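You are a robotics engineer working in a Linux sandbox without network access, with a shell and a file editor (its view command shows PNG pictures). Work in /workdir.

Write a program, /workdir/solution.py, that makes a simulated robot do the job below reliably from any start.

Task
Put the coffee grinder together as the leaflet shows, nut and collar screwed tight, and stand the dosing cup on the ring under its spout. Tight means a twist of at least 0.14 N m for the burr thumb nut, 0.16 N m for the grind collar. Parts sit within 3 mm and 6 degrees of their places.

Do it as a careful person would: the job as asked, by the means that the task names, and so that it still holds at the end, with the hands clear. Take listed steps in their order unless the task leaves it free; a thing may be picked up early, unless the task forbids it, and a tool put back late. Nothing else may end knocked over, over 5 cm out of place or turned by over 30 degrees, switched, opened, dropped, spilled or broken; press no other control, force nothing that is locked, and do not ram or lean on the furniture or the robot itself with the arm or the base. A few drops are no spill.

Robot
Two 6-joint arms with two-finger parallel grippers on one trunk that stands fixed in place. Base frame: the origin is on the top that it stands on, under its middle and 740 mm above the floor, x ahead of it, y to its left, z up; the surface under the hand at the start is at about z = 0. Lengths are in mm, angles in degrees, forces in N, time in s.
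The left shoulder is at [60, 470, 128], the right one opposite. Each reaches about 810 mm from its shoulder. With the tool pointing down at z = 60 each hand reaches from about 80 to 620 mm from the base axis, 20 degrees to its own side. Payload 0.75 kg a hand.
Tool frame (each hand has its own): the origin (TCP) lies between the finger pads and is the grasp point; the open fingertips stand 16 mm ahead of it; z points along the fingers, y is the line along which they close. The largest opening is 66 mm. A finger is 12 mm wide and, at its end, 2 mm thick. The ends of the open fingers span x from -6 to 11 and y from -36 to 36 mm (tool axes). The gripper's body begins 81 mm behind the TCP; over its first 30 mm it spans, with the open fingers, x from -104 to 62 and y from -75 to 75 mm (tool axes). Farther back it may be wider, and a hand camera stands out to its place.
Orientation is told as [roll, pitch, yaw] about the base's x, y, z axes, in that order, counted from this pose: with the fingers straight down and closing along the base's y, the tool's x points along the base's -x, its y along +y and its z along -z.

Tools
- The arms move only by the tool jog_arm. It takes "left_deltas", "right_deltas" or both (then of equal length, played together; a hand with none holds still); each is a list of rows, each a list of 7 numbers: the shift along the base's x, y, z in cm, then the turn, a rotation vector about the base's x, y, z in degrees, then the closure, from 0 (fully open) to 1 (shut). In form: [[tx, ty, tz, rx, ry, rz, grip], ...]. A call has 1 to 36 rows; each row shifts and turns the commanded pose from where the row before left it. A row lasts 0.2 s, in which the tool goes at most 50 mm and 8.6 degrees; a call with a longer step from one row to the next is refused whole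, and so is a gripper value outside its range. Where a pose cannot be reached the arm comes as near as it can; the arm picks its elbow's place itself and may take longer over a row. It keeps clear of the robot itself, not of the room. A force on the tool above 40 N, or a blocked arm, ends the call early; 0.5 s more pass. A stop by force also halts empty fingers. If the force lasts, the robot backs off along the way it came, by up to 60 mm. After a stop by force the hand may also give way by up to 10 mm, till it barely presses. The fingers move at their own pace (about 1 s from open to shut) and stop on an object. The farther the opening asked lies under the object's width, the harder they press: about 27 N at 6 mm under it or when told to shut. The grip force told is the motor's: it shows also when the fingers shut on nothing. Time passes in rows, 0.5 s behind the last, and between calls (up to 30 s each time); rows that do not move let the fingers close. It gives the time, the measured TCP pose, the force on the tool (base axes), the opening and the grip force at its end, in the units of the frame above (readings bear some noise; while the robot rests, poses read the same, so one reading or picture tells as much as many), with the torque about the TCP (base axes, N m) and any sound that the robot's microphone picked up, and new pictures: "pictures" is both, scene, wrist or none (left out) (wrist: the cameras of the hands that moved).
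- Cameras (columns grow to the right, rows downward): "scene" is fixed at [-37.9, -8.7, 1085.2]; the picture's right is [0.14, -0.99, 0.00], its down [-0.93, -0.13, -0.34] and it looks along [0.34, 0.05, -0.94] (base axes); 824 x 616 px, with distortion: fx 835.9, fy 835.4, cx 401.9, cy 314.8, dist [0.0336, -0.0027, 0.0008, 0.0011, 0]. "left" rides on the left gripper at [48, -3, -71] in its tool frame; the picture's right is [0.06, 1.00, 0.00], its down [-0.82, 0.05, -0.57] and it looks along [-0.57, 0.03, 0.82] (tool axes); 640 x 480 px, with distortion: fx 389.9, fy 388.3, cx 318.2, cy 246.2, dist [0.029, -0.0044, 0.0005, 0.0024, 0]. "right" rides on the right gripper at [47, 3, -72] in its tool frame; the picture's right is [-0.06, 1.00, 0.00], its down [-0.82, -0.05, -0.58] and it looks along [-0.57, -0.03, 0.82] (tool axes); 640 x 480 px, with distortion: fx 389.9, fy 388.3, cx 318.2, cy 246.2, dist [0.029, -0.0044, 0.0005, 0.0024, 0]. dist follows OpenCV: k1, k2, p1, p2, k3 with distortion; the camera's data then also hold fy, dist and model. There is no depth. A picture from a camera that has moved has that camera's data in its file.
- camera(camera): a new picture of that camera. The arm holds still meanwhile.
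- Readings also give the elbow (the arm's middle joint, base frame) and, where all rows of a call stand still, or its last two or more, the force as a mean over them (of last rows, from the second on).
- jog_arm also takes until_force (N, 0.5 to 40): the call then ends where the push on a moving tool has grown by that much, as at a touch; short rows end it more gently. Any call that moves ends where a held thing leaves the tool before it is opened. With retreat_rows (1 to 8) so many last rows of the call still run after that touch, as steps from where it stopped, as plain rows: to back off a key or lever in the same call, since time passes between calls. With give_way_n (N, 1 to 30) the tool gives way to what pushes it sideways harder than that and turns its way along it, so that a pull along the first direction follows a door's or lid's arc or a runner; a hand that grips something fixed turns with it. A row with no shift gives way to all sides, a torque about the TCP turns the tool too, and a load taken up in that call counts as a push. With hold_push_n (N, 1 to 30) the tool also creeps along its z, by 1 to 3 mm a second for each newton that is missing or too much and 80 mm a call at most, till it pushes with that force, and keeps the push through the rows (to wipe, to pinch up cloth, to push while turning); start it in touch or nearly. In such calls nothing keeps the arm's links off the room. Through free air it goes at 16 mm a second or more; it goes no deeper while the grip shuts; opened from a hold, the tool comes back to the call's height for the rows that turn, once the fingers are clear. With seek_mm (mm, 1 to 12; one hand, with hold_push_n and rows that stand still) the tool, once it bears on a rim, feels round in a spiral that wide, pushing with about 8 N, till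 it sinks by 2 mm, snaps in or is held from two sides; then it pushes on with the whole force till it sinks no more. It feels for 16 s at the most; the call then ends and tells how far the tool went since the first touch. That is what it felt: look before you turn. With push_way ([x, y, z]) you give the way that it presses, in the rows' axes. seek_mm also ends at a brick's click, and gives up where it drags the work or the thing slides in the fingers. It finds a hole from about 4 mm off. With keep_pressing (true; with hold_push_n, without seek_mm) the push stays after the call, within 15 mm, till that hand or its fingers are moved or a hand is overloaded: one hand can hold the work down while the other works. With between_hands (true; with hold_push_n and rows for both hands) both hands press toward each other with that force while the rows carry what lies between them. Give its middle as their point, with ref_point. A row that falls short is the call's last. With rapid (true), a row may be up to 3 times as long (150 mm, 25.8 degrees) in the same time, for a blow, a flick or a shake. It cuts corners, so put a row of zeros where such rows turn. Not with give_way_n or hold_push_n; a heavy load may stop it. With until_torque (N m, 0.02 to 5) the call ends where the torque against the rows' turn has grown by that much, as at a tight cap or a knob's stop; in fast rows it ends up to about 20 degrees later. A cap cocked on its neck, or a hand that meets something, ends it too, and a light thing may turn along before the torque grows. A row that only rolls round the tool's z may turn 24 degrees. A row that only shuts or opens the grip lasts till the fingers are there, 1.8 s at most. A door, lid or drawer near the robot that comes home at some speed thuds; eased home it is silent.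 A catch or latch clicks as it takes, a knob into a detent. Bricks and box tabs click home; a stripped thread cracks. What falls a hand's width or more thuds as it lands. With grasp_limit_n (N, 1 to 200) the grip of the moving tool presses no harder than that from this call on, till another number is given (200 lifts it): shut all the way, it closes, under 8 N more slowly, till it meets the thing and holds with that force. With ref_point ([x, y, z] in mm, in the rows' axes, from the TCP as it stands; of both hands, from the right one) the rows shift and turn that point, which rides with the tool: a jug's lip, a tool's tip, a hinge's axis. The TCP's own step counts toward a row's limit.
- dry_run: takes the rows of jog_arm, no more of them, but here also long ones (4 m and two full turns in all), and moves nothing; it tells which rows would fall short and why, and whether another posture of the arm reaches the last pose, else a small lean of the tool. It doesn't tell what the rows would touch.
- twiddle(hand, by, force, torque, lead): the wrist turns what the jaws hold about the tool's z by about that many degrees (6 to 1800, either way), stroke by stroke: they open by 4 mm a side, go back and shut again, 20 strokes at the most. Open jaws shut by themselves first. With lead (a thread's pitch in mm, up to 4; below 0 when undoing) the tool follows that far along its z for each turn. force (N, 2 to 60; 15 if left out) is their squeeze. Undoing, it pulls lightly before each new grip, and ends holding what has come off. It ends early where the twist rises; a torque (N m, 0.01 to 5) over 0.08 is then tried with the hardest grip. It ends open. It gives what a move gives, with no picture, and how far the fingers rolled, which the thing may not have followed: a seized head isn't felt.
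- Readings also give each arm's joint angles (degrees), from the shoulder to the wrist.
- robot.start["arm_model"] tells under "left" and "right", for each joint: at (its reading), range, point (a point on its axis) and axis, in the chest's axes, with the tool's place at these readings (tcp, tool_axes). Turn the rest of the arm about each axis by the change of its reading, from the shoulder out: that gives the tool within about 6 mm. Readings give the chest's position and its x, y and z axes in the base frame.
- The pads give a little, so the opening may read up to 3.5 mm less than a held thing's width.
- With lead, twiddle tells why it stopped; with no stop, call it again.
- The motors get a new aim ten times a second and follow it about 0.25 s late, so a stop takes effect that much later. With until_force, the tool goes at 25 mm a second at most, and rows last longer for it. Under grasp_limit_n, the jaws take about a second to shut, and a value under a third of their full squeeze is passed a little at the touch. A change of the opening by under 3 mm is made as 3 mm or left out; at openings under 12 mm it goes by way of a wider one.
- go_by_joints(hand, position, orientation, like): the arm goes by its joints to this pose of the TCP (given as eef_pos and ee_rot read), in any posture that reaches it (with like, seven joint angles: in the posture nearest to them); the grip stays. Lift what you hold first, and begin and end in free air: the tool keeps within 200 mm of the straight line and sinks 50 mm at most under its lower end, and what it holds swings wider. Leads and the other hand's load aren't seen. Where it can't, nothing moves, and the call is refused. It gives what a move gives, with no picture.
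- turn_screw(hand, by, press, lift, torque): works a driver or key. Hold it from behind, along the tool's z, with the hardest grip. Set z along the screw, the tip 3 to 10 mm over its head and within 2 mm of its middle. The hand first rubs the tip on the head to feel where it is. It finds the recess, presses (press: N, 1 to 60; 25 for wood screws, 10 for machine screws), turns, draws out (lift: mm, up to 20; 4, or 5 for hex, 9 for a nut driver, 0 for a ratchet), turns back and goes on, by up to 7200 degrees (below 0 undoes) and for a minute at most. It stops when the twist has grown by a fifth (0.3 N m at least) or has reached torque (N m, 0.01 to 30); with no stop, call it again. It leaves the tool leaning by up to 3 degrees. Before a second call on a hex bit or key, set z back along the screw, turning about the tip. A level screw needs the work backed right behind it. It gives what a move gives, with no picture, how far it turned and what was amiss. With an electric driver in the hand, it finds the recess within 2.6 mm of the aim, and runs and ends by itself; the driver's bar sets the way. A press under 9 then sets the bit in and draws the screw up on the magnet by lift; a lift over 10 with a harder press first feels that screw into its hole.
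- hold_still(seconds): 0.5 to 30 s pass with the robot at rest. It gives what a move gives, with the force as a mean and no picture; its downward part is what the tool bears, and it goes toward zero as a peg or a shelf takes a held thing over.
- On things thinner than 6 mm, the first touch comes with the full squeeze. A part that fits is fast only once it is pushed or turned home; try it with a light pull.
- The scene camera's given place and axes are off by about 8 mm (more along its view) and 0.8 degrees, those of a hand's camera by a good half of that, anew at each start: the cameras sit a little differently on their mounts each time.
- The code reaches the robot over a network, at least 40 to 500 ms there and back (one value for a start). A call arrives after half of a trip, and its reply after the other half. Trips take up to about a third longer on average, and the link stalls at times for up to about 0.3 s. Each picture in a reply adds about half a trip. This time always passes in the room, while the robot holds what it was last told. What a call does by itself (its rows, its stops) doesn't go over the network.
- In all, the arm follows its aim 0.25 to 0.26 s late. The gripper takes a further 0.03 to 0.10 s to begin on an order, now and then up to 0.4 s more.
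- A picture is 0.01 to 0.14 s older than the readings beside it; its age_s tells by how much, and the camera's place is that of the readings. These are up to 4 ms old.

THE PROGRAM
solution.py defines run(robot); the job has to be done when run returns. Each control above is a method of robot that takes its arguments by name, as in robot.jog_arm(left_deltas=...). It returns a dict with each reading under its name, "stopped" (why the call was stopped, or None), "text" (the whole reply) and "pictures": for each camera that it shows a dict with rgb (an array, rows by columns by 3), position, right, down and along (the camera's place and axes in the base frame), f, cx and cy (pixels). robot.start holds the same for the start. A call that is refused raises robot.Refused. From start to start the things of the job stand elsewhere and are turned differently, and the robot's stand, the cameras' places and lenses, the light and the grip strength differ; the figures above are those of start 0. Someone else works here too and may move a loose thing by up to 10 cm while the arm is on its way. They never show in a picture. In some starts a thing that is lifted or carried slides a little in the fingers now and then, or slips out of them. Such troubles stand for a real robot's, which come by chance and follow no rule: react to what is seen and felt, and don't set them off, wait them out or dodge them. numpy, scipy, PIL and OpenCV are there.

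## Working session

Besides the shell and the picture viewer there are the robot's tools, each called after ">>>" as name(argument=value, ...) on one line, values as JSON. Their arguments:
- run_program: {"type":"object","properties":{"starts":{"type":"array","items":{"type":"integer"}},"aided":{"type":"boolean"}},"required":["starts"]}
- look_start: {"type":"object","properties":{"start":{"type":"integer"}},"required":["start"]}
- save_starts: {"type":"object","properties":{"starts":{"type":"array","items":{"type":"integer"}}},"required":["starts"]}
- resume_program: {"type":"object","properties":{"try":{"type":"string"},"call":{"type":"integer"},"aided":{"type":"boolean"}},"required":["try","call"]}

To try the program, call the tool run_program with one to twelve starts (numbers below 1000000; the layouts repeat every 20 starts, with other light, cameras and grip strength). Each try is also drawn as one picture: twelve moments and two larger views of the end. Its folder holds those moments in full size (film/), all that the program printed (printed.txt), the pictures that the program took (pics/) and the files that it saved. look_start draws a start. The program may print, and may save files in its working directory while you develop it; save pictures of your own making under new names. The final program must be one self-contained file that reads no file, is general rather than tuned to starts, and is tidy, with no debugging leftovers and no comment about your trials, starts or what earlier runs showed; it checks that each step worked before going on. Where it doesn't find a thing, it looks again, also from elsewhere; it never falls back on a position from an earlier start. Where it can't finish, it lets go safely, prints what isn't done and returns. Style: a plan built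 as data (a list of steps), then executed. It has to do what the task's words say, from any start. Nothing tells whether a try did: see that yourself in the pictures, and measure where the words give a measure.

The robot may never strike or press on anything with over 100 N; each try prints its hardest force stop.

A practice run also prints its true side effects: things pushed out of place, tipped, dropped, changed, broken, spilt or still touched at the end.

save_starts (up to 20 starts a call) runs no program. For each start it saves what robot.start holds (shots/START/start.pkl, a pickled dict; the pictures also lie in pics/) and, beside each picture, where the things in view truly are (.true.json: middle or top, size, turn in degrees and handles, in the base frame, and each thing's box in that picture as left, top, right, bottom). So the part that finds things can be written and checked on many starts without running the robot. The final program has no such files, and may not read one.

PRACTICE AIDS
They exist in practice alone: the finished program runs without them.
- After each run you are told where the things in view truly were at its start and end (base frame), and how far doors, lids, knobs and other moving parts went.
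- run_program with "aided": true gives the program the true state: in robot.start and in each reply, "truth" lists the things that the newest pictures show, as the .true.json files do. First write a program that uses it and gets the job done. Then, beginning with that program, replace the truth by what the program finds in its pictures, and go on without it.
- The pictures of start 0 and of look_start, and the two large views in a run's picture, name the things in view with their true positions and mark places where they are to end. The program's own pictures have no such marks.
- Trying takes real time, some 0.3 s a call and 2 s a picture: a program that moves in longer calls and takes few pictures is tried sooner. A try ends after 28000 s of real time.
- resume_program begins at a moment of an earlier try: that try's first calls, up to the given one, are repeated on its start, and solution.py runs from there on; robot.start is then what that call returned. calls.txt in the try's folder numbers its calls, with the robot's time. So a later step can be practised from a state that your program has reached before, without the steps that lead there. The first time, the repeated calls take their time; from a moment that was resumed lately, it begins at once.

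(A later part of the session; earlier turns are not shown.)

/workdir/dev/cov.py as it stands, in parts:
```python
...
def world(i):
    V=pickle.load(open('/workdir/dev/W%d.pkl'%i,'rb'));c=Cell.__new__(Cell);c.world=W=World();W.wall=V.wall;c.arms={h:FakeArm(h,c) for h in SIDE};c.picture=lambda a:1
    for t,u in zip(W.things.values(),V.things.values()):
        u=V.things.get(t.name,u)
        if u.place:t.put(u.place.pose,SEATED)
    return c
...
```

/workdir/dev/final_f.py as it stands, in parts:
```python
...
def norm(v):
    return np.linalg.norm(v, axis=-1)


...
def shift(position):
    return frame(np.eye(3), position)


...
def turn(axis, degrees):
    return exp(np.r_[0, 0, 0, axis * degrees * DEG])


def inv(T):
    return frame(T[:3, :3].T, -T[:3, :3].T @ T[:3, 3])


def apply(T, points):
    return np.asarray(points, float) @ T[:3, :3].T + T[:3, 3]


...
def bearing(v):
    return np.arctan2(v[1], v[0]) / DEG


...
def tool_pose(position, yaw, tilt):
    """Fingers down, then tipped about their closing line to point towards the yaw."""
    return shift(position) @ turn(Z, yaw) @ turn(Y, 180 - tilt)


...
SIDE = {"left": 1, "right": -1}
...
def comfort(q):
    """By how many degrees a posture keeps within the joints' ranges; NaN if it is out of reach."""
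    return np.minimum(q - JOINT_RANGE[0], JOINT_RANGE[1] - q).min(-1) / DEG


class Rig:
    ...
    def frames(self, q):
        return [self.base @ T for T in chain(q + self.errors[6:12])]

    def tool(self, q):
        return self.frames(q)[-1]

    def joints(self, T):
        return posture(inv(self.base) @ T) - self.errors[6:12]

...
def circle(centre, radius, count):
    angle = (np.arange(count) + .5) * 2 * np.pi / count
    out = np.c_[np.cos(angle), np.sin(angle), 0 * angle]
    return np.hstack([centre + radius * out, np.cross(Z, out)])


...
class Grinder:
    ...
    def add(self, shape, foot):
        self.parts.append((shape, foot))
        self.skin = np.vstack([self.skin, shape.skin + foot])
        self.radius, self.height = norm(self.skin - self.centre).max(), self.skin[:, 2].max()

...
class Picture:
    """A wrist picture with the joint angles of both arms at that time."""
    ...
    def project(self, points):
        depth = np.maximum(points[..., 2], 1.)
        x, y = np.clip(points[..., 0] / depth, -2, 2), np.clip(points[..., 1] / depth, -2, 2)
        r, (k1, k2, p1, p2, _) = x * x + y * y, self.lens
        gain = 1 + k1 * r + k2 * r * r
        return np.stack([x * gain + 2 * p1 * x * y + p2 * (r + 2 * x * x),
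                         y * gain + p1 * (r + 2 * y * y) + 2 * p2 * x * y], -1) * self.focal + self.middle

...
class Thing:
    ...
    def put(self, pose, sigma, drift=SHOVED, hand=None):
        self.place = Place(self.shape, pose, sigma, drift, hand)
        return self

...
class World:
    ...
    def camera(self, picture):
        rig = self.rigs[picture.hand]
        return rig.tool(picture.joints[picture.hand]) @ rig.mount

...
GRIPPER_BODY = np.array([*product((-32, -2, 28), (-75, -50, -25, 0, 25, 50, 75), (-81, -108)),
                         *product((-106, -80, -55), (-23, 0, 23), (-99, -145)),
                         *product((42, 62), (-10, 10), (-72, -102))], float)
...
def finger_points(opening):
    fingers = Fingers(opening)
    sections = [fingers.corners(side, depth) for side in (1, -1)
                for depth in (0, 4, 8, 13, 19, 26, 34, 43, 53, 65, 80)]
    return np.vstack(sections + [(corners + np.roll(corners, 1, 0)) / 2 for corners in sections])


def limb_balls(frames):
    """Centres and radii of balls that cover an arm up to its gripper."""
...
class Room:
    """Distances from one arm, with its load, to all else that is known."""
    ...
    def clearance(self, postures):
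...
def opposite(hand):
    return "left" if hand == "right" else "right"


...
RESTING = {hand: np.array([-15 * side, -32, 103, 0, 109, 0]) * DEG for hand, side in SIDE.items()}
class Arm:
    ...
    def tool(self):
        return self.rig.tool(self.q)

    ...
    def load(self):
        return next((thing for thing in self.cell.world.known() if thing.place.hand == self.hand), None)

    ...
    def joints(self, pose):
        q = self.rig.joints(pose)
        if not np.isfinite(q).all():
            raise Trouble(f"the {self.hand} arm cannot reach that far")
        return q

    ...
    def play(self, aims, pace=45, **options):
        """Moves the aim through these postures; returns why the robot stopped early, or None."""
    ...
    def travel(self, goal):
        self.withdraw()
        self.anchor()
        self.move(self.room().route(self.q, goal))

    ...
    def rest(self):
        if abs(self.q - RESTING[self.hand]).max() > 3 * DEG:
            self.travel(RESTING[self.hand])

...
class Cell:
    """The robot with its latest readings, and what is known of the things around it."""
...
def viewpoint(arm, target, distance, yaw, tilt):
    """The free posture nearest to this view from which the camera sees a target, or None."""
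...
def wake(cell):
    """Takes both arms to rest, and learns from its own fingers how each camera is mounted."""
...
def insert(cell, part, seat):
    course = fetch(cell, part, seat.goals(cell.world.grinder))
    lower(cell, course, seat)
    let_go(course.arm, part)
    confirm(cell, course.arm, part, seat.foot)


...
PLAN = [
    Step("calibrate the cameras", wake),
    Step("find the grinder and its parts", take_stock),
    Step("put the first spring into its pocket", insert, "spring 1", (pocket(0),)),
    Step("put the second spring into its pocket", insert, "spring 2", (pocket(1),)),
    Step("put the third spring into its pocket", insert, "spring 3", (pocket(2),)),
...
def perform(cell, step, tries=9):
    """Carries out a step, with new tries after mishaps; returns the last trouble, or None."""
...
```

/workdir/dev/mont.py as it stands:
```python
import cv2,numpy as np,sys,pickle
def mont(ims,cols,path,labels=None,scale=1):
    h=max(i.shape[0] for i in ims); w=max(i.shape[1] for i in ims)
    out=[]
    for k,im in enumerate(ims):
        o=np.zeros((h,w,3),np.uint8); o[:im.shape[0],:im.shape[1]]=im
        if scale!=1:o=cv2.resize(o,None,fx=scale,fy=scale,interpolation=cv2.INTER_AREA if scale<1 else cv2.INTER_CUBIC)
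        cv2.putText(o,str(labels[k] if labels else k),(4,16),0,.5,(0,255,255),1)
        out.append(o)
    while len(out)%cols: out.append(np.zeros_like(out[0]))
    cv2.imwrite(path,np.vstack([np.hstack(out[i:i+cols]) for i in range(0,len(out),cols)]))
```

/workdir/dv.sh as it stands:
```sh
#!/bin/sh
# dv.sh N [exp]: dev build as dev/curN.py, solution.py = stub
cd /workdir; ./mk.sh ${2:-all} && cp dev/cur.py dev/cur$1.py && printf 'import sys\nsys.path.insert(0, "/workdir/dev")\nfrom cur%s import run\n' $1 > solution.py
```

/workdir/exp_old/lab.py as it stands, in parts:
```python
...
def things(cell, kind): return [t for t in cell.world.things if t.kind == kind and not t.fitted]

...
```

View /workdir/pics/a.png

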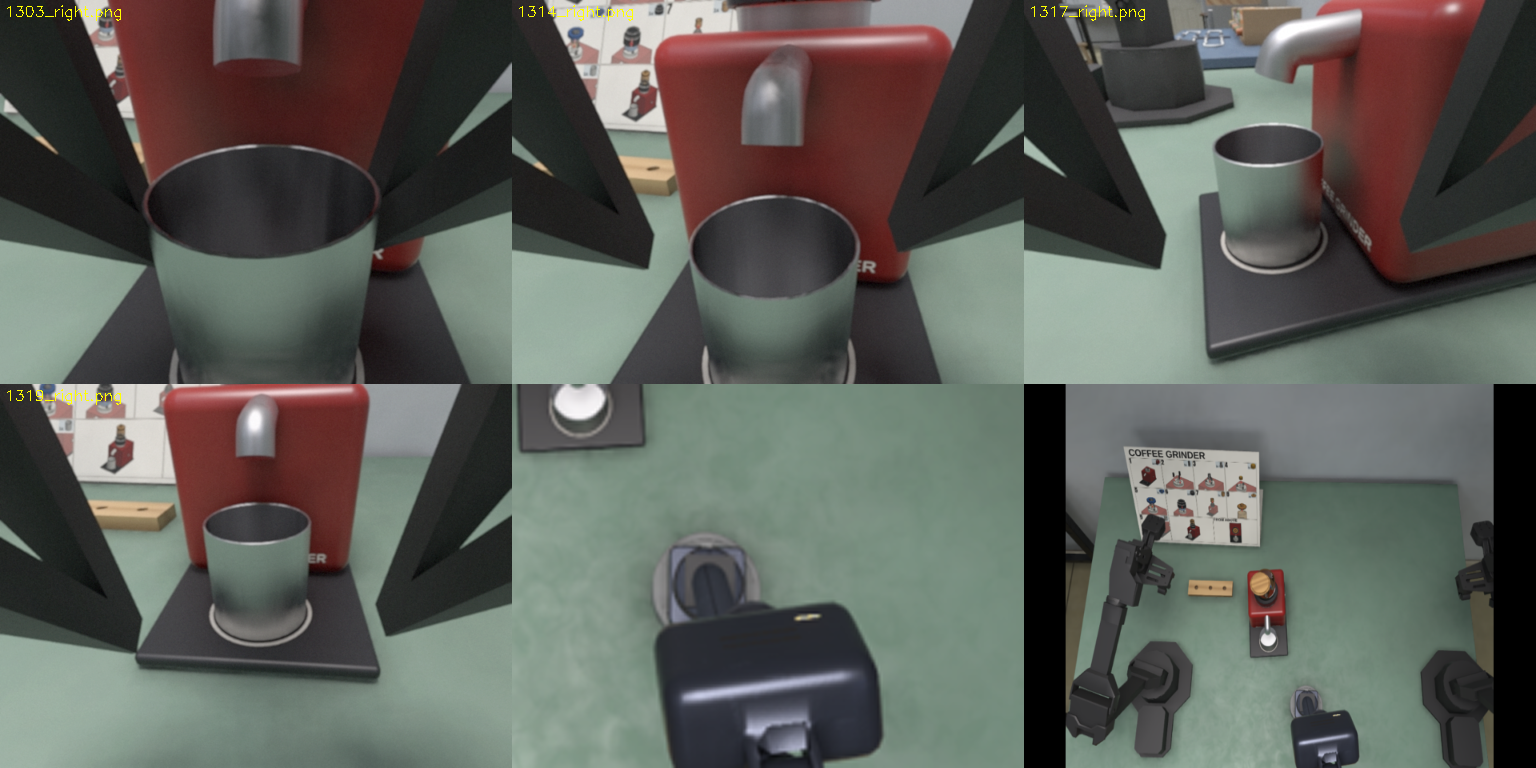

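```bash
cd /workdir; cat > solution.py <<'E'
def run(robot):
    s=robot.start
    for h in ('left','right'):print(h,s[h+'_joint angles'],s[h+'_eef_pos'],s[h+'_force'])
    print([l for l in s['text'].split('\n') if not l.startswith(('left','right','chest'))])
    r=robot.camera(camera='scene')
    print([(t['name'],t['centre'],t.get('tilt')) for t in r.get('truth') or [] if 'lid' in t['name'] or t['name']=='coffee grinder'])
E
```

```text
(no output)
```

>>> resume_program(try="056_start407", call=1206, aided=true)

```text
start 407: the program ran to its end; ended at 1704 s after 1 calls; force stops 0; side effects: none; picture: runs/057_start407/film.png
truly, at the start (base frame, mm): coffee grinder middle [236.0, 122.0, 85.0], turned -83.0 degrees; burr spring middle [351.0, 1.0, 13.0], turned 18.0 degrees; burr spring middle [263.0, 412.0, 13.0], turned -123.0 degrees; burr spring middle [74.0, 186.0, 13.0], turned 146.0 degrees; cone burr middle [403.0, 187.0, 17.0], turned -165.0 degrees; ring burr middle [255.0, 509.0, 15.0], turned 93.0 degrees; bean hopper middle [296.0, -283.0, 34.0], turned -1.0 degrees; hopper lid middle [390.0, -142.0, 14.0], turned 74.0 degrees; dosing cup middle [459.0, 21.0, 29.0], turned 126.0 degrees; burr thumb nut middle [232.0, 295.0, 8.0], turned 71.0 degrees; grind collar middle [274.0, -130.0, 26.0], turned -81.0 degrees; spring block middle [320.0, 325.0, 8.0], turned -90.0 degrees; grinder leaflet middle [555.0, 370.0, 133.0], turned -91.0 degrees
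truly, at the end (base frame, mm): coffee grinder middle [237.0, 127.0, 85.0], turned -86.0 degrees; cone burr middle [264.0, 129.0, 144.0], turned -115.0 degrees; bean hopper middle [264.0, 130.0, 211.0], turned 116.0 degrees; hopper lid middle [264.0, 130.0, 252.0], turned 165.0 degrees; dosing cup middle [459.0, 21.0, 29.0], turned 126.0 degrees; grind collar middle [265.0, 129.0, 163.0], turned -63.0 degrees; spring block middle [320.0, 325.0, 8.0], turned -90.0 degrees; grinder leaflet middle [555.0, 370.0, 133.0], turned -91.0 degrees
left [13.7, -31.4, 0.0, 103.0, -0.4, 108.7, -1.0] [233.8, 429.1, 309.8] [0.6, -0.2, 0.2]
right [44.2, 34.8, 0.0, 36.7, -1.3, 109.2, -39.8] [423.0, -123.2, 236.2] [-10.9, -9.2, -6.3]
['t: 1703.6']
[('coffee grinder', [237.0, 127.0, 85.0], 0), ('hopper lid', [264.0, 130.0, 252.0], 0)]
```

>>> resume_program(try="056_start407", call=1229, aided=true)

```text
start 407: the program ran to its end; ended at 1750 s after 1 calls; force stops 0; side effects: gr cup is still touched; picture: runs/058_start407/film.png
truly, at the start (base frame, mm): coffee grinder middle [236.0, 122.0, 85.0], turned -83.0 degrees; burr spring middle [351.0, 1.0, 13.0], turned 18.0 degrees; burr spring middle [263.0, 412.0, 13.0], turned -123.0 degrees; burr spring middle [74.0, 186.0, 13.0], turned 146.0 degrees; cone burr middle [403.0, 187.0, 17.0], turned -165.0 degrees; ring burr middle [255.0, 509.0, 15.0], turned 93.0 degrees; bean hopper middle [296.0, -283.0, 34.0], turned -1.0 degrees; hopper lid middle [390.0, -142.0, 14.0], turned 74.0 degrees; dosing cup middle [459.0, 21.0, 29.0], turned 126.0 degrees; burr thumb nut middle [232.0, 295.0, 8.0], turned 71.0 degrees; grind collar middle [274.0, -130.0, 26.0], turned -81.0 degrees; spring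 block middle [320.0, 325.0, 8.0], turned -90.0 degrees; grinder leaflet middle [555.0, 370.0, 133.0], turned -91.0 degrees
truly, at the end (base frame, mm): coffee grinder middle [237.0, 127.0, 85.0], turned -86.0 degrees; bean hopper middle [264.0, 130.0, 211.0], turned 116.0 degrees; hopper lid middle [264.0, 130.0, 252.0], turned 165.0 degrees; dosing cup middle [115.0, 120.0, 74.0], turned 94.0 degrees; grind collar middle [265.0, 129.0, 163.0], turned -63.0 degrees; spring block middle [320.0, 325.0, 8.0], turned -90.0 degrees; grinder leaflet middle [555.0, 370.0, 133.0], turned -91.0 degrees
left [14.0, -32.7, 0.0, 103.5, -0.1, 109.4, -0.9] [225.8, 429.3, 311.6] [-4.1, 0.1, -6.1]
right [94.0, 47.5, 0.0, 45.9, -29.7, 81.0, 74.4] [116.5, 117.1, 95.9] [-0.4, -3.0, 0.0]
['t: 1750.1']
[('coffee grinder', [237.0, 127.0, 85.0], 0), ('hopper lid', [264.0, 130.0, 252.0], 0)]
```

>>> resume_program(try="056_start407", call=1252, aided=true)

```text
start 407: the program ran to its end; ended at 1786 s after 1 calls; force stops 0; side effects: none; picture: runs/059_start407/film.png
truly, at the start (base frame, mm): coffee grinder middle [236.0, 122.0, 85.0], turned -83.0 degrees; burr spring middle [351.0, 1.0, 13.0], turned 18.0 degrees; burr spring middle [263.0, 412.0, 13.0], turned -123.0 degrees; burr spring middle [74.0, 186.0, 13.0], turned 146.0 degrees; cone burr middle [403.0, 187.0, 17.0], turned -165.0 degrees; ring burr middle [255.0, 509.0, 15.0], turned 93.0 degrees; bean hopper middle [296.0, -283.0, 34.0], turned -1.0 degrees; hopper lid middle [390.0, -142.0, 14.0], turned 74.0 degrees; dosing cup middle [459.0, 21.0, 29.0], turned 126.0 degrees; burr thumb nut middle [232.0, 295.0, 8.0], turned 71.0 degrees; grind collar middle [274.0, -130.0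, 26.0], turned -81.0 degrees; spring block middle [320.0, 325.0, 8.0], turned -90.0 degrees; grinder leaflet middle [555.0, 370.0, 133.0], turned -91.0 degrees
truly, at the end (base frame, mm): coffee grinder middle [237.0, 127.0, 85.0], turned -86.0 degrees; bean hopper middle [265.0, 130.0, 211.0], turned 119.0 degrees; hopper lid middle [254.0, 143.0, 242.0], turned -71.0 degrees; dosing cup middle [171.0, 122.0, 39.0], turned 94.0 degrees; grind collar middle [265.0, 129.0, 163.0], turned -63.0 degrees; spring block middle [320.0, 325.0, 8.0], turned -90.0 degrees; grinder leaflet middle [555.0, 370.0, 133.0], turned -91.0 degrees
left [13.8, -32.4, 0.0, 103.1, -0.1, 109.5, -0.9] [227.0, 429.1, 312.8] [-0.6, 0.2, -0.1]
right [95.6, 46.4, 0.0, 48.9, -25.5, 82.4, 79.5] [90.1, 102.4, 83.3] [2.1, -18.7, -3.3]
['t: 1786.0']
[('coffee grinder', [237.0, 127.0, 85.0], 0), ('hopper lid', [254.0, 143.0, 242.0], 180)]
```

```bash
cd /workdir; cp dev/final_f.py solution.py; python3 build.py; cd dev; cat > c407.py <<'E'
from off import *
import lib as M
M.note=lambda *a:None
run='056_start407'
W,ns=wake(M,run)
G=W.grinder;G.put(M.shift([237,127,0])@M.turn(M.Z,-86),M.SEATED)
for n,z in (('collar',137),('hopper',176.6),('lid',237.4)):G.shape.add(W.things[n].shape,z*M.Z)
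print(M.apply(G.place.pose,250*M.Z))
Q={n:load(M,run,n).joints['right'] for n in (1298,1303,1314,1317,1319)}
room=M.Room(W,'right',M.RESTING,66)
for n,q in Q.items():print(n,q/M.DEG,W.rigs['right'].tool(q)[:3,3],room.clearance(q))
for a,b in ((1298,1303),(1303,1314),(1314,1317),(1317,1319)):print(a,b,room.clearance(np.linspace(Q[a],Q[b],16)).round())
import pickle;pickle.dump(Q,open('Q407.pkl','wb'))
E
python3 c407.py; grep -n "class Grinder" -A75 ../src/20_shapes.py
```

```text
[237. 127. 250.]
1298 [ 93.36  47.79  51.09 -29.42  76.1   76.15] [121.11 114.54  64.79] [27.12]
1303 [ 87.8   49.08  48.35 -28.42  74.84  70.63] [174.48 119.06  65.71] [-11.57]
1314 [ 89.58  46.69  48.56 -28.51  77.39  70.82] [157.33 114.9   88.36] [-0.2]
1317 [ 77.51  21.76  92.13   2.35  42.38 -12.9 ] [167.35  40.09  80.18] [19.54]
1319 [ 95.52  46.34  49.13 -25.53  82.29  79.61] [ 90.44 102.01  83.01] [25.32]
1298 1303 [ 27.  25.  22.  20.  17.  14.  12.   9.   7.   3.  -0.  -4.  -6.  -4.  -8. -12.]
1303 1314 [-12. -10.  -9.  -8.  -7.  -6.  -5.  -4.  -4.  -6.  -6.  -5.  -4.  -3.  -1.  -0.]
1314 1317 [-0. -5. -5. -5. -7. -8. -8. -7. -6. -3.  0.  3.  7. 11. 15. 20.]
1317 1319 [20. 16. 13. 11. 10.  9. 11. 13. 17. 18. 20. 23. 27. 29. 30. 25.]
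149:class Grinder:
150-    """The grinder about the foot of its axis, with its spout towards -y, and the parts fitted so far."""
151-    SEAT, FLOOR, POCKET_FLOOR, SHAFT_TOP = 146.1, 126.9, 133.1, 169.3
152-    POCKETS = [apply(turn(Z, angle), 24 * X) for angle in (90, 210, 330)]
153-    RING = np.array([0, -93.3, 10.3])
154-    SPOUT = [(0, -50, 104), (0, -83, 99), (0, -91, 89)]
155-    plate = Box([0, -28.6, 5.5], [61.1, 106.3, 4.8], 2)
156-    body = Box([0, 9.8, 68], [57.7, 64.5, 59], 12.2)
157-    seat = Turned([(0, 120), (31.9, 120), (31.9, SEAT), (16.55, SEAT), (16.55, FLOOR), (3.85, FLOOR),
158-                   (3.85, SHAFT_TOP - .6), (3.2, SHAFT_TOP), (0, SHAFT_TOP)], rims=[2, 3, 4, 6], sides=[])
159-    centre, widest, flaw = np.array([0, -20., 70]), 60, .12
160-
161-    def __init__(self):
162-        self.parts, self.skin = [], np.vstack([self.plate.skin, self.body.skin, self.seat.skin])
163-        self.radius, self.height = 150, self.SHAFT_TOP
164-
165-    def add(self, shape, foot):
166-        self.parts.append((shape, foot))
167-        self.skin = np.vstack([self.skin, shape.skin + foot])
168-        self.radius, self.height = norm(self.skin - self.centre).max(), self.skin[:, 2].max()
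169-
170-    def edges(self, eye):
171-        lines = [part.edges(eye) for part in (self.plate, self.body, self.seat)]
172-        lines += [shape.edges(eye - foot) + np.r_[foot, 0, 0, 0] for shape, foot in self.parts]
173-        lines += [circle(self.RING, radius, 40) for radius in (27.95, 30.85)]
174-        for pocket in self.POCKETS:
175-            lines += [circle(pocket + z * Z, 5.2, 20) for z in (self.SEAT, self.POCKET_FLOOR)]
176-        return np.vstack(lines + flanks(0 * Z, (3.85, 136), (3.85, 167), eye, 10))
177-
178-    def distance(self, points):
179-        seat, depth = self.seat.distance(points), points[..., 2] - self.POCKET_FLOOR
180-        for pocket in self.POCKETS:
181-            seat = np.maximum(seat, np.minimum(5.2 - norm(points[..., :2] - pocket[:2]), depth))
182-        spout = [capsule_distance(points, a, b, 10.5) for a, b in zip(self.SPOUT, self.SPOUT[1:])]
183-        parts = [shape.distance(points - foot) for shape, foot in self.parts]
184-        return np.min([self.plate.distance(points), self.body.distance(points), seat] + spout + parts, axis=0)
185-
186-
187-class Fingers:
188-    """The fingers at one opening, in the tool frame."""
189-    TIP = 16.4
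190-    centre, radius, widest, flaw = np.array([3., 0, 0]), 60, 60, .12
191-
192-    def __init__(self, opening):
193-        self.opening = opening
194-
195-    def corners(self, side, depth):
196-        """The cross-section of a finger at this depth behind its tip."""
197-        x = (-1.5 - .366 * depth, 8.25 + .201 * depth)
198-        y = (self.opening / 2 - .08 + .102 * depth, self.opening / 2 + 2.02 + .438 * depth)
199-        return np.array([(x[i], side * y[j], self.TIP - depth) for i, j in ((0, 0), (1, 0), (1, 1), (0, 1))])
200-
201-    def edges(self, eye):
202-        lines = []
203-        for side in (1, -1):
204-            at = self.corners
205-            lines += [segment(at(side, 2)[0], at(side, 55)[0], 24), segment(at(side, 1)[2], at(side, 26)[2], 16),
206-                      segment(at(side, 0)[0] + X, at(side, 0)[1] - X, 8)]
207-        return np.vstack(lines)
208-
209-    def distance(self, points):
210-        return np.full(points.shape[:-1], np.inf)
211-
212-    def hulls(self):
213-        return [np.vstack([self.corners(side, 0), self.corners(side, 60), self.corners(side, 75)[0],
214-                           (10, side * (self.opening / 2 + 60), -55)]) for side in (1, -1)]
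215-
216-
217-SPRING = Coil(4.55, 25.8)
218-CONE = Turned([(4, 0), (12.6, 0), (12.6, 4.7), (8.85, 18.3), (8.85, 34), (4, 34)], rims=[0, 1, 4, 5], sides=[1, 2, 3])
219-NUT = Turned([(0, 9), (4.4, 9), (4.4, .5), (9.95, .5), (9.95, 13.4), (8.6, 15.1), (0, 15.1)],
220-             rims=[2, 3, 4, 5], sides=[3])
221-RING = Turned([(12.6, .5), (16, .5), (16, 20.2), (28.7, 20.2), (28.7, 29.7), (15.8, 29.7)],
222-              rims=[0, 1, 3, 4, 5], sides=[1, 3])
223-COLLAR = Turned([(32.5, 0), (36.1, 0), (36.1, 35.5), (28.75, 35.5), (28.75, 51.6), (21.65, 51.6), (21.65, 33.5),
224-                 (32.5, 32.5)], rims=[1, 2, 3, 4, 5, 6], sides=[1, 3])
```

```bash
cd /workdir/dev; sed -i 's/M.shift(\[237,127,0\])/M.shift([264.5,129.5,0])/' c407.py; cat >> c407.py <<'E'
lid=np.array([264.5,129.5,250])
def near(q):
    T=W.rigs['right'].tool(q);c,r=M.limb_balls(W.rigs['right'].frames(q))
    return M.apply(M.inv(T),lid),(M.norm(c-lid)-r).min()
for a,b in ((1298,1303),(1303,1314),(1314,1317),(1317,1319)):
    for q in np.linspace(Q[a],Q[b],4):print(a,b,*near(q))
E
python3 c407.py
```

```text
[264.5 129.5 250. ]
1298 [ 93.36  47.79  51.09 -29.42  76.1   76.15] [121.11 114.54  64.79] [32.9]
1303 [ 87.8   49.08  48.35 -28.42  74.84  70.63] [174.48 119.06  65.71] [8.4]
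1314 [ 89.58  46.69  48.56 -28.51  77.39  70.82] [157.33 114.9   88.36] [21.02]
1317 [ 77.51  21.76  92.13   2.35  42.38 -12.9 ] [167.35  40.09  80.18] [25.63]
1319 [ 95.52  46.34  49.13 -25.53  82.29  79.61] [ 90.44 102.01  83.01] [25.32]
1298 1303 [33. 35. 37. 35. 33. 31. 29. 28. 26. 24. 21. 19. 16. 13. 11.  8.]
1303 1314 [ 8.  9. 10. 11. 12. 13. 13. 14. 15. 16. 17. 18. 18. 19. 20. 21.]
1314 1317 [21. 18. 16. 15. 15. 14. 12. 10. 10. 10. 11. 13. 15. 18. 22. 26.]
1317 1319 [26. 23. 22. 21. 23. 25. 29. 35. 37. 34. 33. 32. 29. 29. 30. 25.]
1298 1303 [-209.56  -51.62  -92.22] 174.68254574866177
1298 1303 [-194.45  -46.61 -101.05] 157.5279929480257
1298 1303 [-179.36  -41.03 -109.68] 140.49469806256903
1298 1303 [-164.33  -34.9  -118.13] 123.66784717273225
1303 1314 [-164.33  -34.9  -118.13] 123.66784717273225
1303 1314 [-165.79  -35.74 -108.48] 126.38718942802925
1303 1314 [-167.27  -36.44  -98.86] 129.60500786077836
1303 1314 [-168.78  -37.    -89.27] 133.28926011672237
1314 1317 [-168.78  -37.    -89.27] 133.28926011672237
1314 1317 [-146.37  -68.54 -119.54] 117.20422434842345
1314 1317 [-140.25  -82.9  -128.6 ] 117.98868716572
1314 1317 [-150.35 -103.46 -113.85] 138.5318091847077
1317 1319 [-150.35 -103.46 -113.85] 138.5318091847077
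1317 1319 [-149.    -96.18 -132.58] 132.3494805760696
1317 1319 [-177.7   -87.22 -118.99] 153.4596344797603
1317 1319 [-227.88  -36.92  -75.14] 193.03949542606108
```

```bash
cd /workdir; cat > solution.py <<'E'
def run(robot):
    s=robot.start
    for h in ('left','right'):print(h,s[h+'_joint angles'],s[h+'_eef_pos'],s[h+'_force'])
    print([l for l in s['text'].split('\n') if not l.startswith(('left','right','chest'))])
    r=robot.camera(camera='scene')
    print([(t['name'],t['centre'],t.get('tilt')) for t in r.get('truth') or [] if 'lid' in t['name'] or t['name']=='coffee grinder'])
E
python3 - <<'E'
import cv2,glob,sys,numpy as np
sys.path.insert(0,'dev')
from mont import mont
a=cv2.imread('runs/056_start407/pics/1250_left.png')[::-1,::-1]
b=cv2.imread('runs/056_start407/pics/1203_left.png')[::-1,::-1]
fs=[sorted(glob.glob('runs/%s_start407/pics/*scene.png'%r))[-1] for r in ('058','059')]
ims=[a,b]+[cv2.resize(cv2.imread(f)[230:530,300:700],(640,480),interpolation=cv2.INTER_CUBIC) for f in fs]
mont([(255*(i/255.)**.6).astype(np.uint8) for i in ims],2,'pics/a.png',labels=['1250','1203','call 1229','call 1252'])
E
```

```text
(no output)
```

View /workdir/pics/a.png

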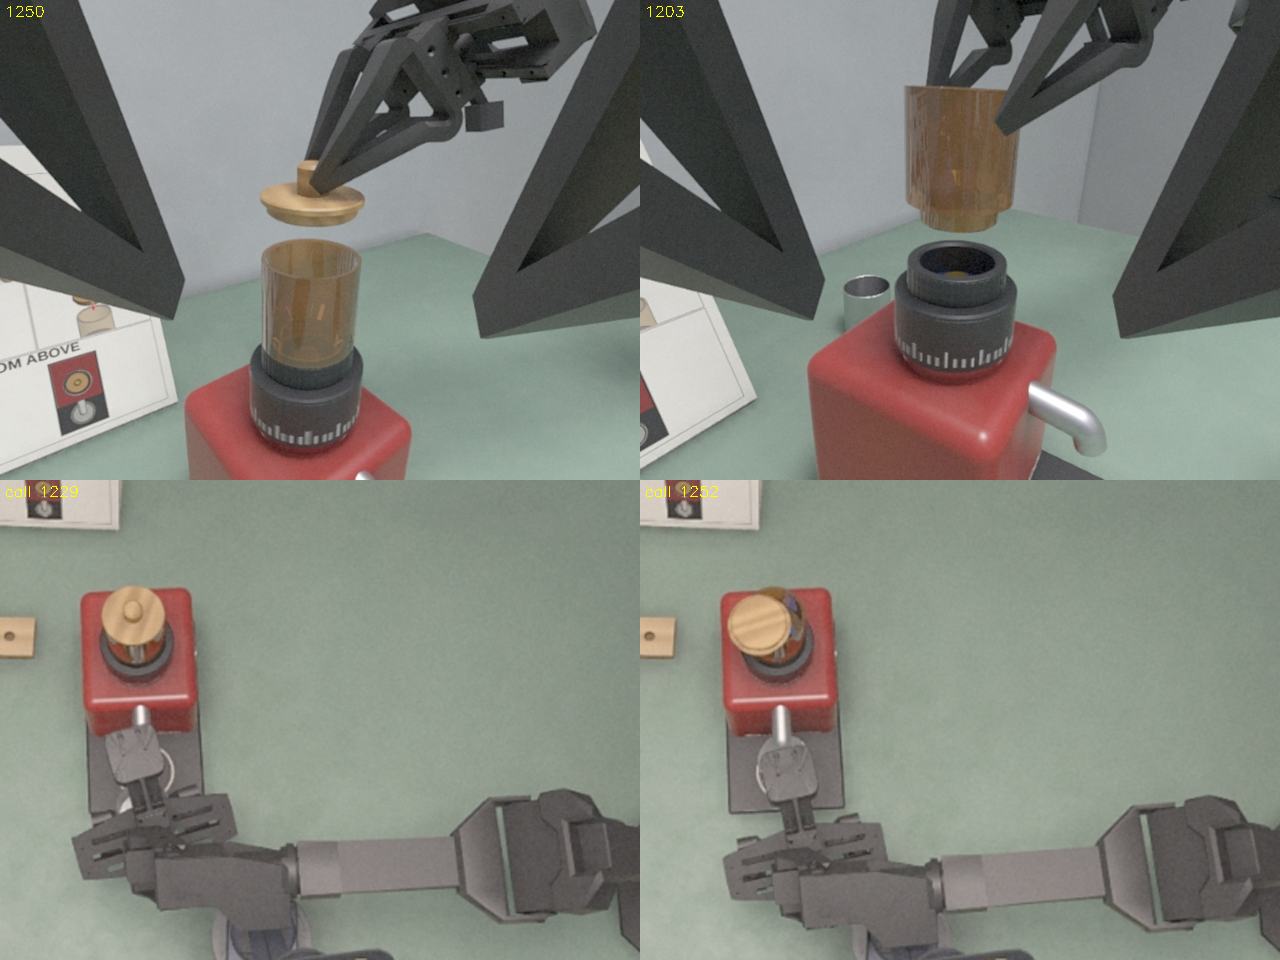

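>>> resume_program(try="056_start407", call=1248, aided=true)

```text
start 407: the program ran to its end; ended at 1778 s after 1 calls; force stops 0; side effects: none; picture: runs/060_start407/film.png
truly, at the start (base frame, mm): coffee grinder middle [236.0, 122.0, 85.0], turned -83.0 degrees; burr spring middle [351.0, 1.0, 13.0], turned 18.0 degrees; burr spring middle [263.0, 412.0, 13.0], turned -123.0 degrees; burr spring middle [74.0, 186.0, 13.0], turned 146.0 degrees; cone burr middle [403.0, 187.0, 17.0], turned -165.0 degrees; ring burr middle [255.0, 509.0, 15.0], turned 93.0 degrees; bean hopper middle [296.0, -283.0, 34.0], turned -1.0 degrees; hopper lid middle [390.0, -142.0, 14.0], turned 74.0 degrees; dosing cup middle [459.0, 21.0, 29.0], turned 126.0 degrees; burr thumb nut middle [232.0, 295.0, 8.0], turned 71.0 degrees; grind collar middle [274.0, -130.0, 26.0], turned -81.0 degrees; spring block middle [320.0, 325.0, 8.0], turned -90.0 degrees; grinder leaflet middle [555.0, 370.0, 133.0], turned -91.0 degrees
truly, at the end (base frame, mm): coffee grinder middle [237.0, 127.0, 85.0], turned -86.0 degrees; bean hopper middle [265.0, 130.0, 211.0], turned 119.0 degrees; hopper lid middle [254.0, 143.0, 242.0], turned -71.0 degrees; dosing cup middle [171.0, 122.0, 39.0], turned 94.0 degrees; grind collar middle [265.0, 129.0, 163.0], turned -63.0 degrees; spring block middle [320.0, 325.0, 8.0], turned -90.0 degrees; grinder leaflet middle [555.0, 370.0, 133.0], turned -91.0 degrees
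left [13.9, -32.5, 0.0, 103.1, -0.1, 109.5, -0.9] [226.9, 429.1, 312.9] [-0.8, 0.2, -0.4]
right [90.9, 44.4, 0.0, 48.0, -28.4, 80.7, 70.7] [144.2, 108.7, 113.9] [-0.4, 0.4, -5.4]
['t: 1777.6']
[('coffee grinder', [237.0, 127.0, 85.0], 0), ('hopper lid', [254.0, 143.0, 242.0], 180)]
```

```bash
cd /workdir; cat exp/run.py exp/rec.py exp/lab.py | head -120; cat > exp/body.py <<'E'
# pictures of one gripper from the other camera
import pickle
def go(rec):
    cell=Cell(rec);perform(cell,PLAN[0]);perform(cell,PLAN[1]);out=[]
    for hand in ('right','left'):
        a=cell.arms[hand];b=a.other;s=SIDE[hand];b.rest()
        for yaw in (0,-90*s,-180*s+20*s,45*s,-45*s):
            q=a.rig.joints(tool_pose([300,s*150,260],yaw,0))
            if not comfort(q)>0:print('no',hand,yaw);continue
            a.travel(q)
            for d,t in ((300,60),(300,35)):
                target=apply(a.tool,[-40,0,-90]);v=viewpoint(b,target,d,bearing(target-b.rig.shoulder),t)
                if v is None:print('noview',hand,yaw);continue
                b.travel(v);b.play([b.aim],pictures='wrist');p=Picture(cell.reply['pictures'][b.hand],b.hand,cell.joints)
                P=cell.reply['pictures'][b.hand]
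                out.append((P,inv(cell.world.camera(p))@a.tool,hand,yaw))
        b.rest();a.rest()
    pickle.dump(out,open('body.pkl','wb'))
E
./dv.sh 63 body
```

```text
KIND = {"burr spring": "spring", "cone burr": "cone", "burr thumb nut": "nut", "ring burr": "ring", "grind collar": "collar", "bean hopper": "hopper", "hopper lid": "lid", "dosing cup": "cup"}
def run(robot):
    rec = Recorder(robot)
    try:
        go(rec)
    except Exception:
        note(traceback.format_exc()); print(traceback.format_exc()[-400:])
    finally:
        note("real", time.time() - rec.t0, "calls", rec.n); rec.save()
import os
os.environ["OMP_NUM_THREADS"] = "1"
import sys, pickle, time, traceback, os
np.set_printoptions(precision=2, suppress=True, linewidth=200)
cv2.setNumThreads(1)
LOG = open("log.txt", "w")
def note(*a):
    print(*[round(float(x), 2) if isinstance(x, (float, np.floating)) else x for x in a], file=LOG, flush=True)
class Recorder:
    def __init__(s, robot):
        s.robot, s.start, s.Refused, s.t0, s.n, s.file = robot, robot.start, robot.Refused, time.time(), 0, open("log.pkl", "wb")
        pickle.dump(s.start, s.file)
    def __getattr__(s, name):
        def f(**kw):
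            t = time.time(); r = getattr(s.robot, name)(**kw); s.n += 1
            q = dict(r); q["pictures"] = {k: dict(v, rgb=None) for k, v in (r.get("pictures") or {}).items()}
            pickle.dump(dict(n=s.n, name=name, kw=kw, r=q, real=time.time() - t), s.file); s.file.flush()
            return r
        return f
    def save(s): s.file.close()
KIND = {"burr spring": "spring", "cone burr": "cone", "burr thumb nut": "nut", "ring burr": "ring", "grind collar": "collar", "bean hopper": "hopper", "hopper lid": "lid", "dosing cup": "cup"}
def KD(th): return 'block' if 'block' in th.name else 'nut' if 'nut' in th.name else th.name.split()[0]
def gpose(t): return shift([*t['centre'][:2], 0]) @ turn(Z, t['yaw']) @ shift([0, 28, 0])
def truth(cell, thing):
    T = [t for t in cell.reply.get('truth') or [] if KIND.get(t['name']) == KD(thing)]
    if not T or not thing.place: return ''
    c = apply(cell.world.pose(thing.place, cell.joints), thing.shape.centre); t = min(T, key=lambda t: norm(c - t['centre']))
    g = [t for t in cell.reply['truth'] if t['name'] == 'coffee grinder']; G = cell.world.grinder.place
    if g and G and norm(c - G.pose[:3, 3]) < 330:
        return 'T: inG true %s est %s tilt %s yaw %s' % (apply(inv(gpose(g[-1])), t['centre']).round(1), apply(inv(G.pose), c).round(1), t['tilt'], t.get('yaw'))
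    return 'T: est-true %s tilt %s yaw %s' % ((c - t['centre']).round(1), t['tilt'], t.get('yaw'))
def keep(cell, name):
    r, cell.robot = cell.robot, None; reply = cell.reply; cell.reply = {**reply, 'pictures': {}}
    pickle.dump(cell, open(name + '.pkl', 'wb')); cell.robot, cell.reply = r, reply; note('KEPT', name, 'call', r.n + getattr(cell, 'n0', 0), 't', cell.reply['t'])
def restore(rec, path, n0=0):
    cell = pickle.load(open('/workdir/runs/' + path + '.pkl', 'rb')); cell.robot = rec; cell.reply = {**cell.reply, **rec.start}; cell.n0 = n0
    return cell
def execute(cell, first=0, last=99):
    for number, step in list(enumerate(PLAN))[first:last]:
        trouble = perform(cell, step)
        if trouble:
            print("Not done", step.task, trouble); break
        keep(cell, 's%d' % (number + 1))
    else: print("done")
    clear_hands(cell)
```

>>> run_program(starts=[427], aided=true)

```text
start 427: the program ran to its end; ended at 242 s after 117 calls; force stops 0; side effects: none; picture: runs/061_start427/film.png
truly, at the start (base frame, mm): coffee grinder middle [236.0, 122.0, 85.0], turned -83.0 degrees; burr spring middle [351.0, 1.0, 13.0], turned 18.0 degrees; burr spring middle [263.0, 412.0, 13.0], turned -123.0 degrees; burr spring middle [74.0, 186.0, 13.0], turned 146.0 degrees; cone burr middle [403.0, 187.0, 17.0], turned -166.0 degrees; ring burr middle [255.0, 509.0, 15.0], turned 93.0 degrees; bean hopper middle [296.0, -283.0, 34.0], turned -1.0 degrees; hopper lid middle [390.0, -142.0, 14.0], turned 74.0 degrees; dosing cup middle [459.0, 21.0, 29.0], turned 126.0 degrees; burr thumb nut middle [232.0, 294.0, 8.0], turned 71.0 degrees; grind collar middle [274.0, -130.0, 26.0], turned -81.0 degrees; spring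 block middle [320.0, 325.0, 8.0], turned -90.0 degrees; grinder leaflet middle [555.0, 370.0, 133.0], turned -91.0 degrees
truly, at the end (base frame, mm): coffee grinder middle [236.0, 122.0, 85.0], turned -83.0 degrees; burr spring middle [263.0, 412.0, 13.0], turned -123.0 degrees; cone burr middle [403.0, 187.0, 17.0], turned -166.0 degrees; ring burr middle [255.0, 509.0, 15.0], turned 93.0 degrees; bean hopper middle [296.0, -283.0, 34.0], turned -1.0 degrees; hopper lid middle [390.0, -142.0, 14.0], turned 74.0 degrees; dosing cup middle [459.0, 21.0, 29.0], turned 126.0 degrees; burr thumb nut middle [232.0, 294.0, 8.0], turned 71.0 degrees; grind collar middle [274.0, -130.0, 26.0], turned -81.0 degrees; spring block middle [320.0, 325.0, 8.0], turned -90.0 degrees; grinder leaflet middle [555.0, 370.0, 133.0], turned -91.0 degrees
```

```bash
cd /workdir; cp dev/final_f.py solution.py; grep -n "class Picture" -A45 src/30_vision.py | grep -n "def \|self\.\(f\|lens\)" ; cat > dev/body.py <<'E'
import sys,pickle;sys.path.insert(0,'/workdir/dev')
from lib import *
import lib
from mont import mont
out=pickle.load(open('/workdir/runs/061_start427/body.pkl','rb'))
def draw(k,z=1):
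    P,T,hand,yaw=out[k];p=Picture(P,opposite(hand),RESTING);im=(255*(P['rgb'][...,::-1]/255.)**.6).astype(np.uint8).copy()
    im=cv2.resize(im,None,fx=z,fy=z,interpolation=cv2.INTER_CUBIC)
    for pts,c in ((GRIPPER_BODY,(0,0,255)),(finger_points(66)[:88],(0,255,0))):
        for u in p.project(apply(T,pts)):cv2.circle(im,tuple(int(v) for v in (u+.5)*z),2,c,-1)
    return im[::-1,::-1].copy()
if __name__=='__main__':
    ks=[int(a) for a in sys.argv[1:]] or range(len(out))
    mont([cv2.resize(draw(k),(480,360)) if len(ks)>6 else draw(k) for k in ks],4 if len(ks)>6 else 2,'/workdir/pics/a.png',labels=['%d %s %d'%(k,*out[k][2:]) for k in ks])
E
python3 dev/body.py
```

```text
6:10-    def __init__(self, data, hand, joints):
8:12-        self.focal = np.array([data["f"], data["fy"]])
10:14-        self.lens = np.array(data["dist"])
11:15-        self.free = np.ones(self.rgb.shape[:2], np.uint8)
14:18-    def tone(self):
19:23-    def texture(self):
23:27-    def hues(self):
31:35-    def ridges(self):
39:43-            maps.append(np.uint8(255 * cv2.GaussianBlur(strength, (0, 0), 1)) * self.free)
43:47-    def table_tone(self):
46:50-        green = (tones[..., 1] > .06) & (abs(tones[..., 2]) < .1) & (self.free[4::8, 4::8] > 0)
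```

View /workdir/pics/a.png

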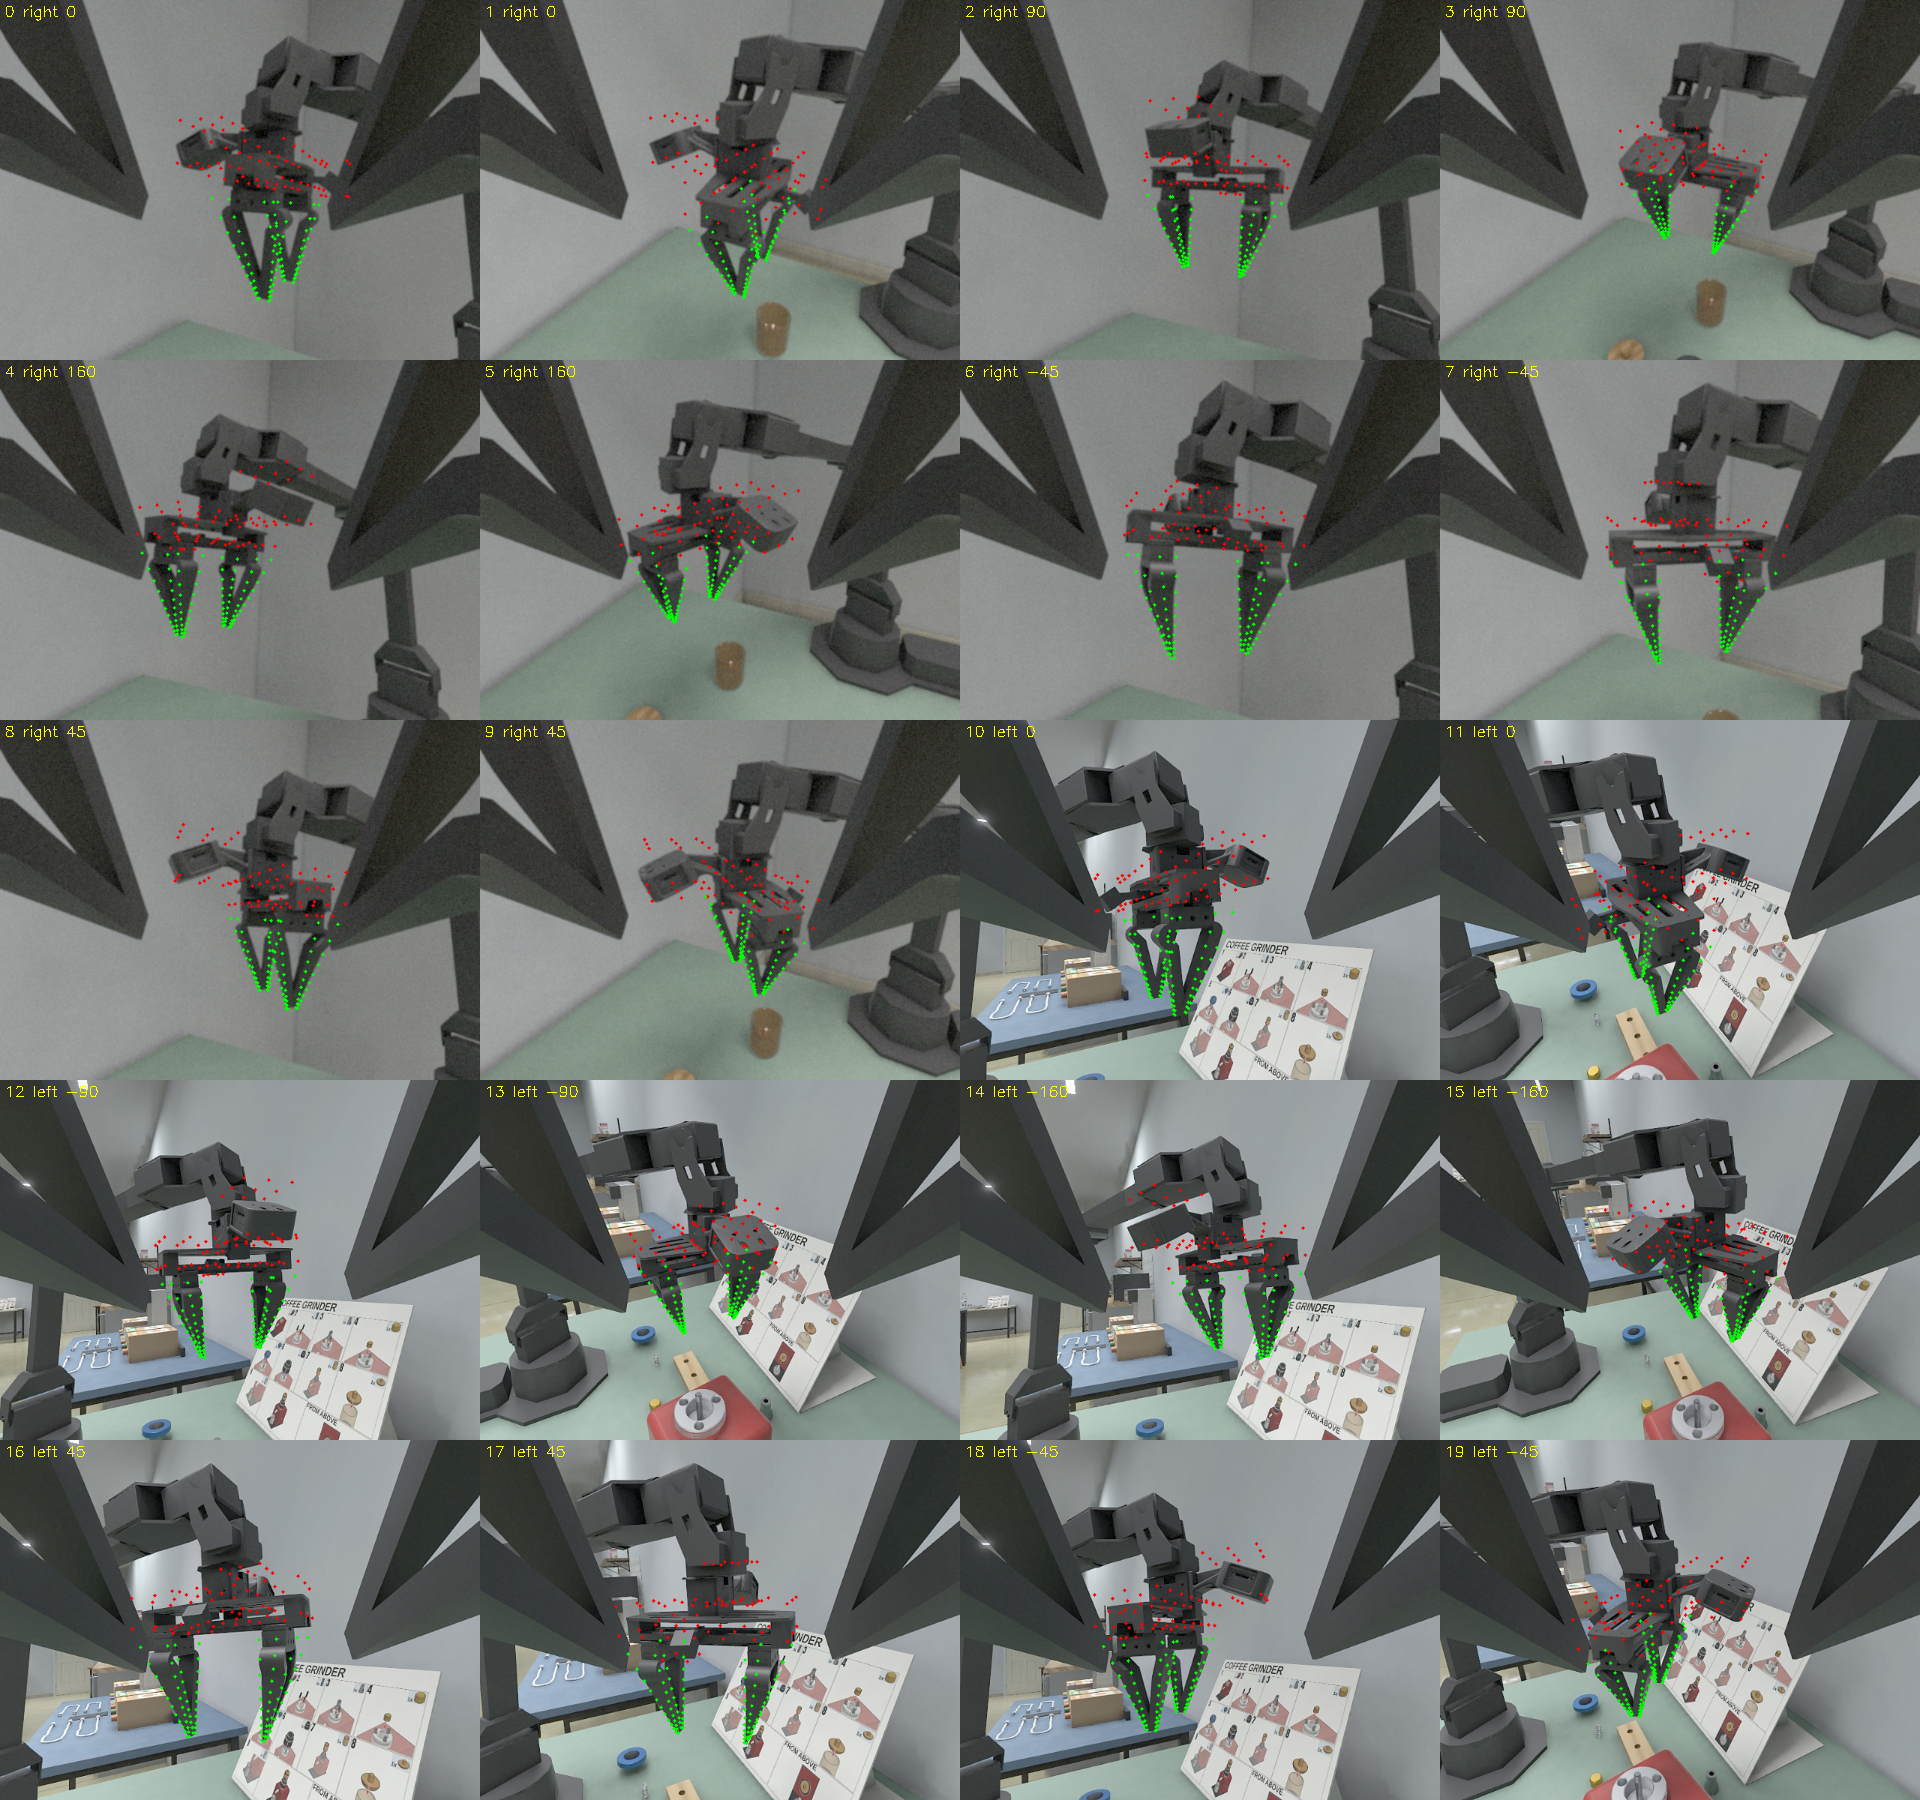

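```bash
cd /workdir; cat > dev/probe.py <<'E'
def run(robot):
    s=robot.start
    for h in ('left','right'):print(h,s[h+'_joint angles'],s[h+'_eef_pos'],s[h+'_force'])
    print([l for l in s['text'].split('\n') if not l.startswith(('left','right','chest'))])
    r=robot.camera(camera='scene')
    print([(t['name'],t['centre'],t.get('tilt')) for t in r.get('truth') or [] if 'lid' in t['name'] or t['name']=='coffee grinder'])
E
cp dev/probe.py solution.py
```

```text
(no output)
```

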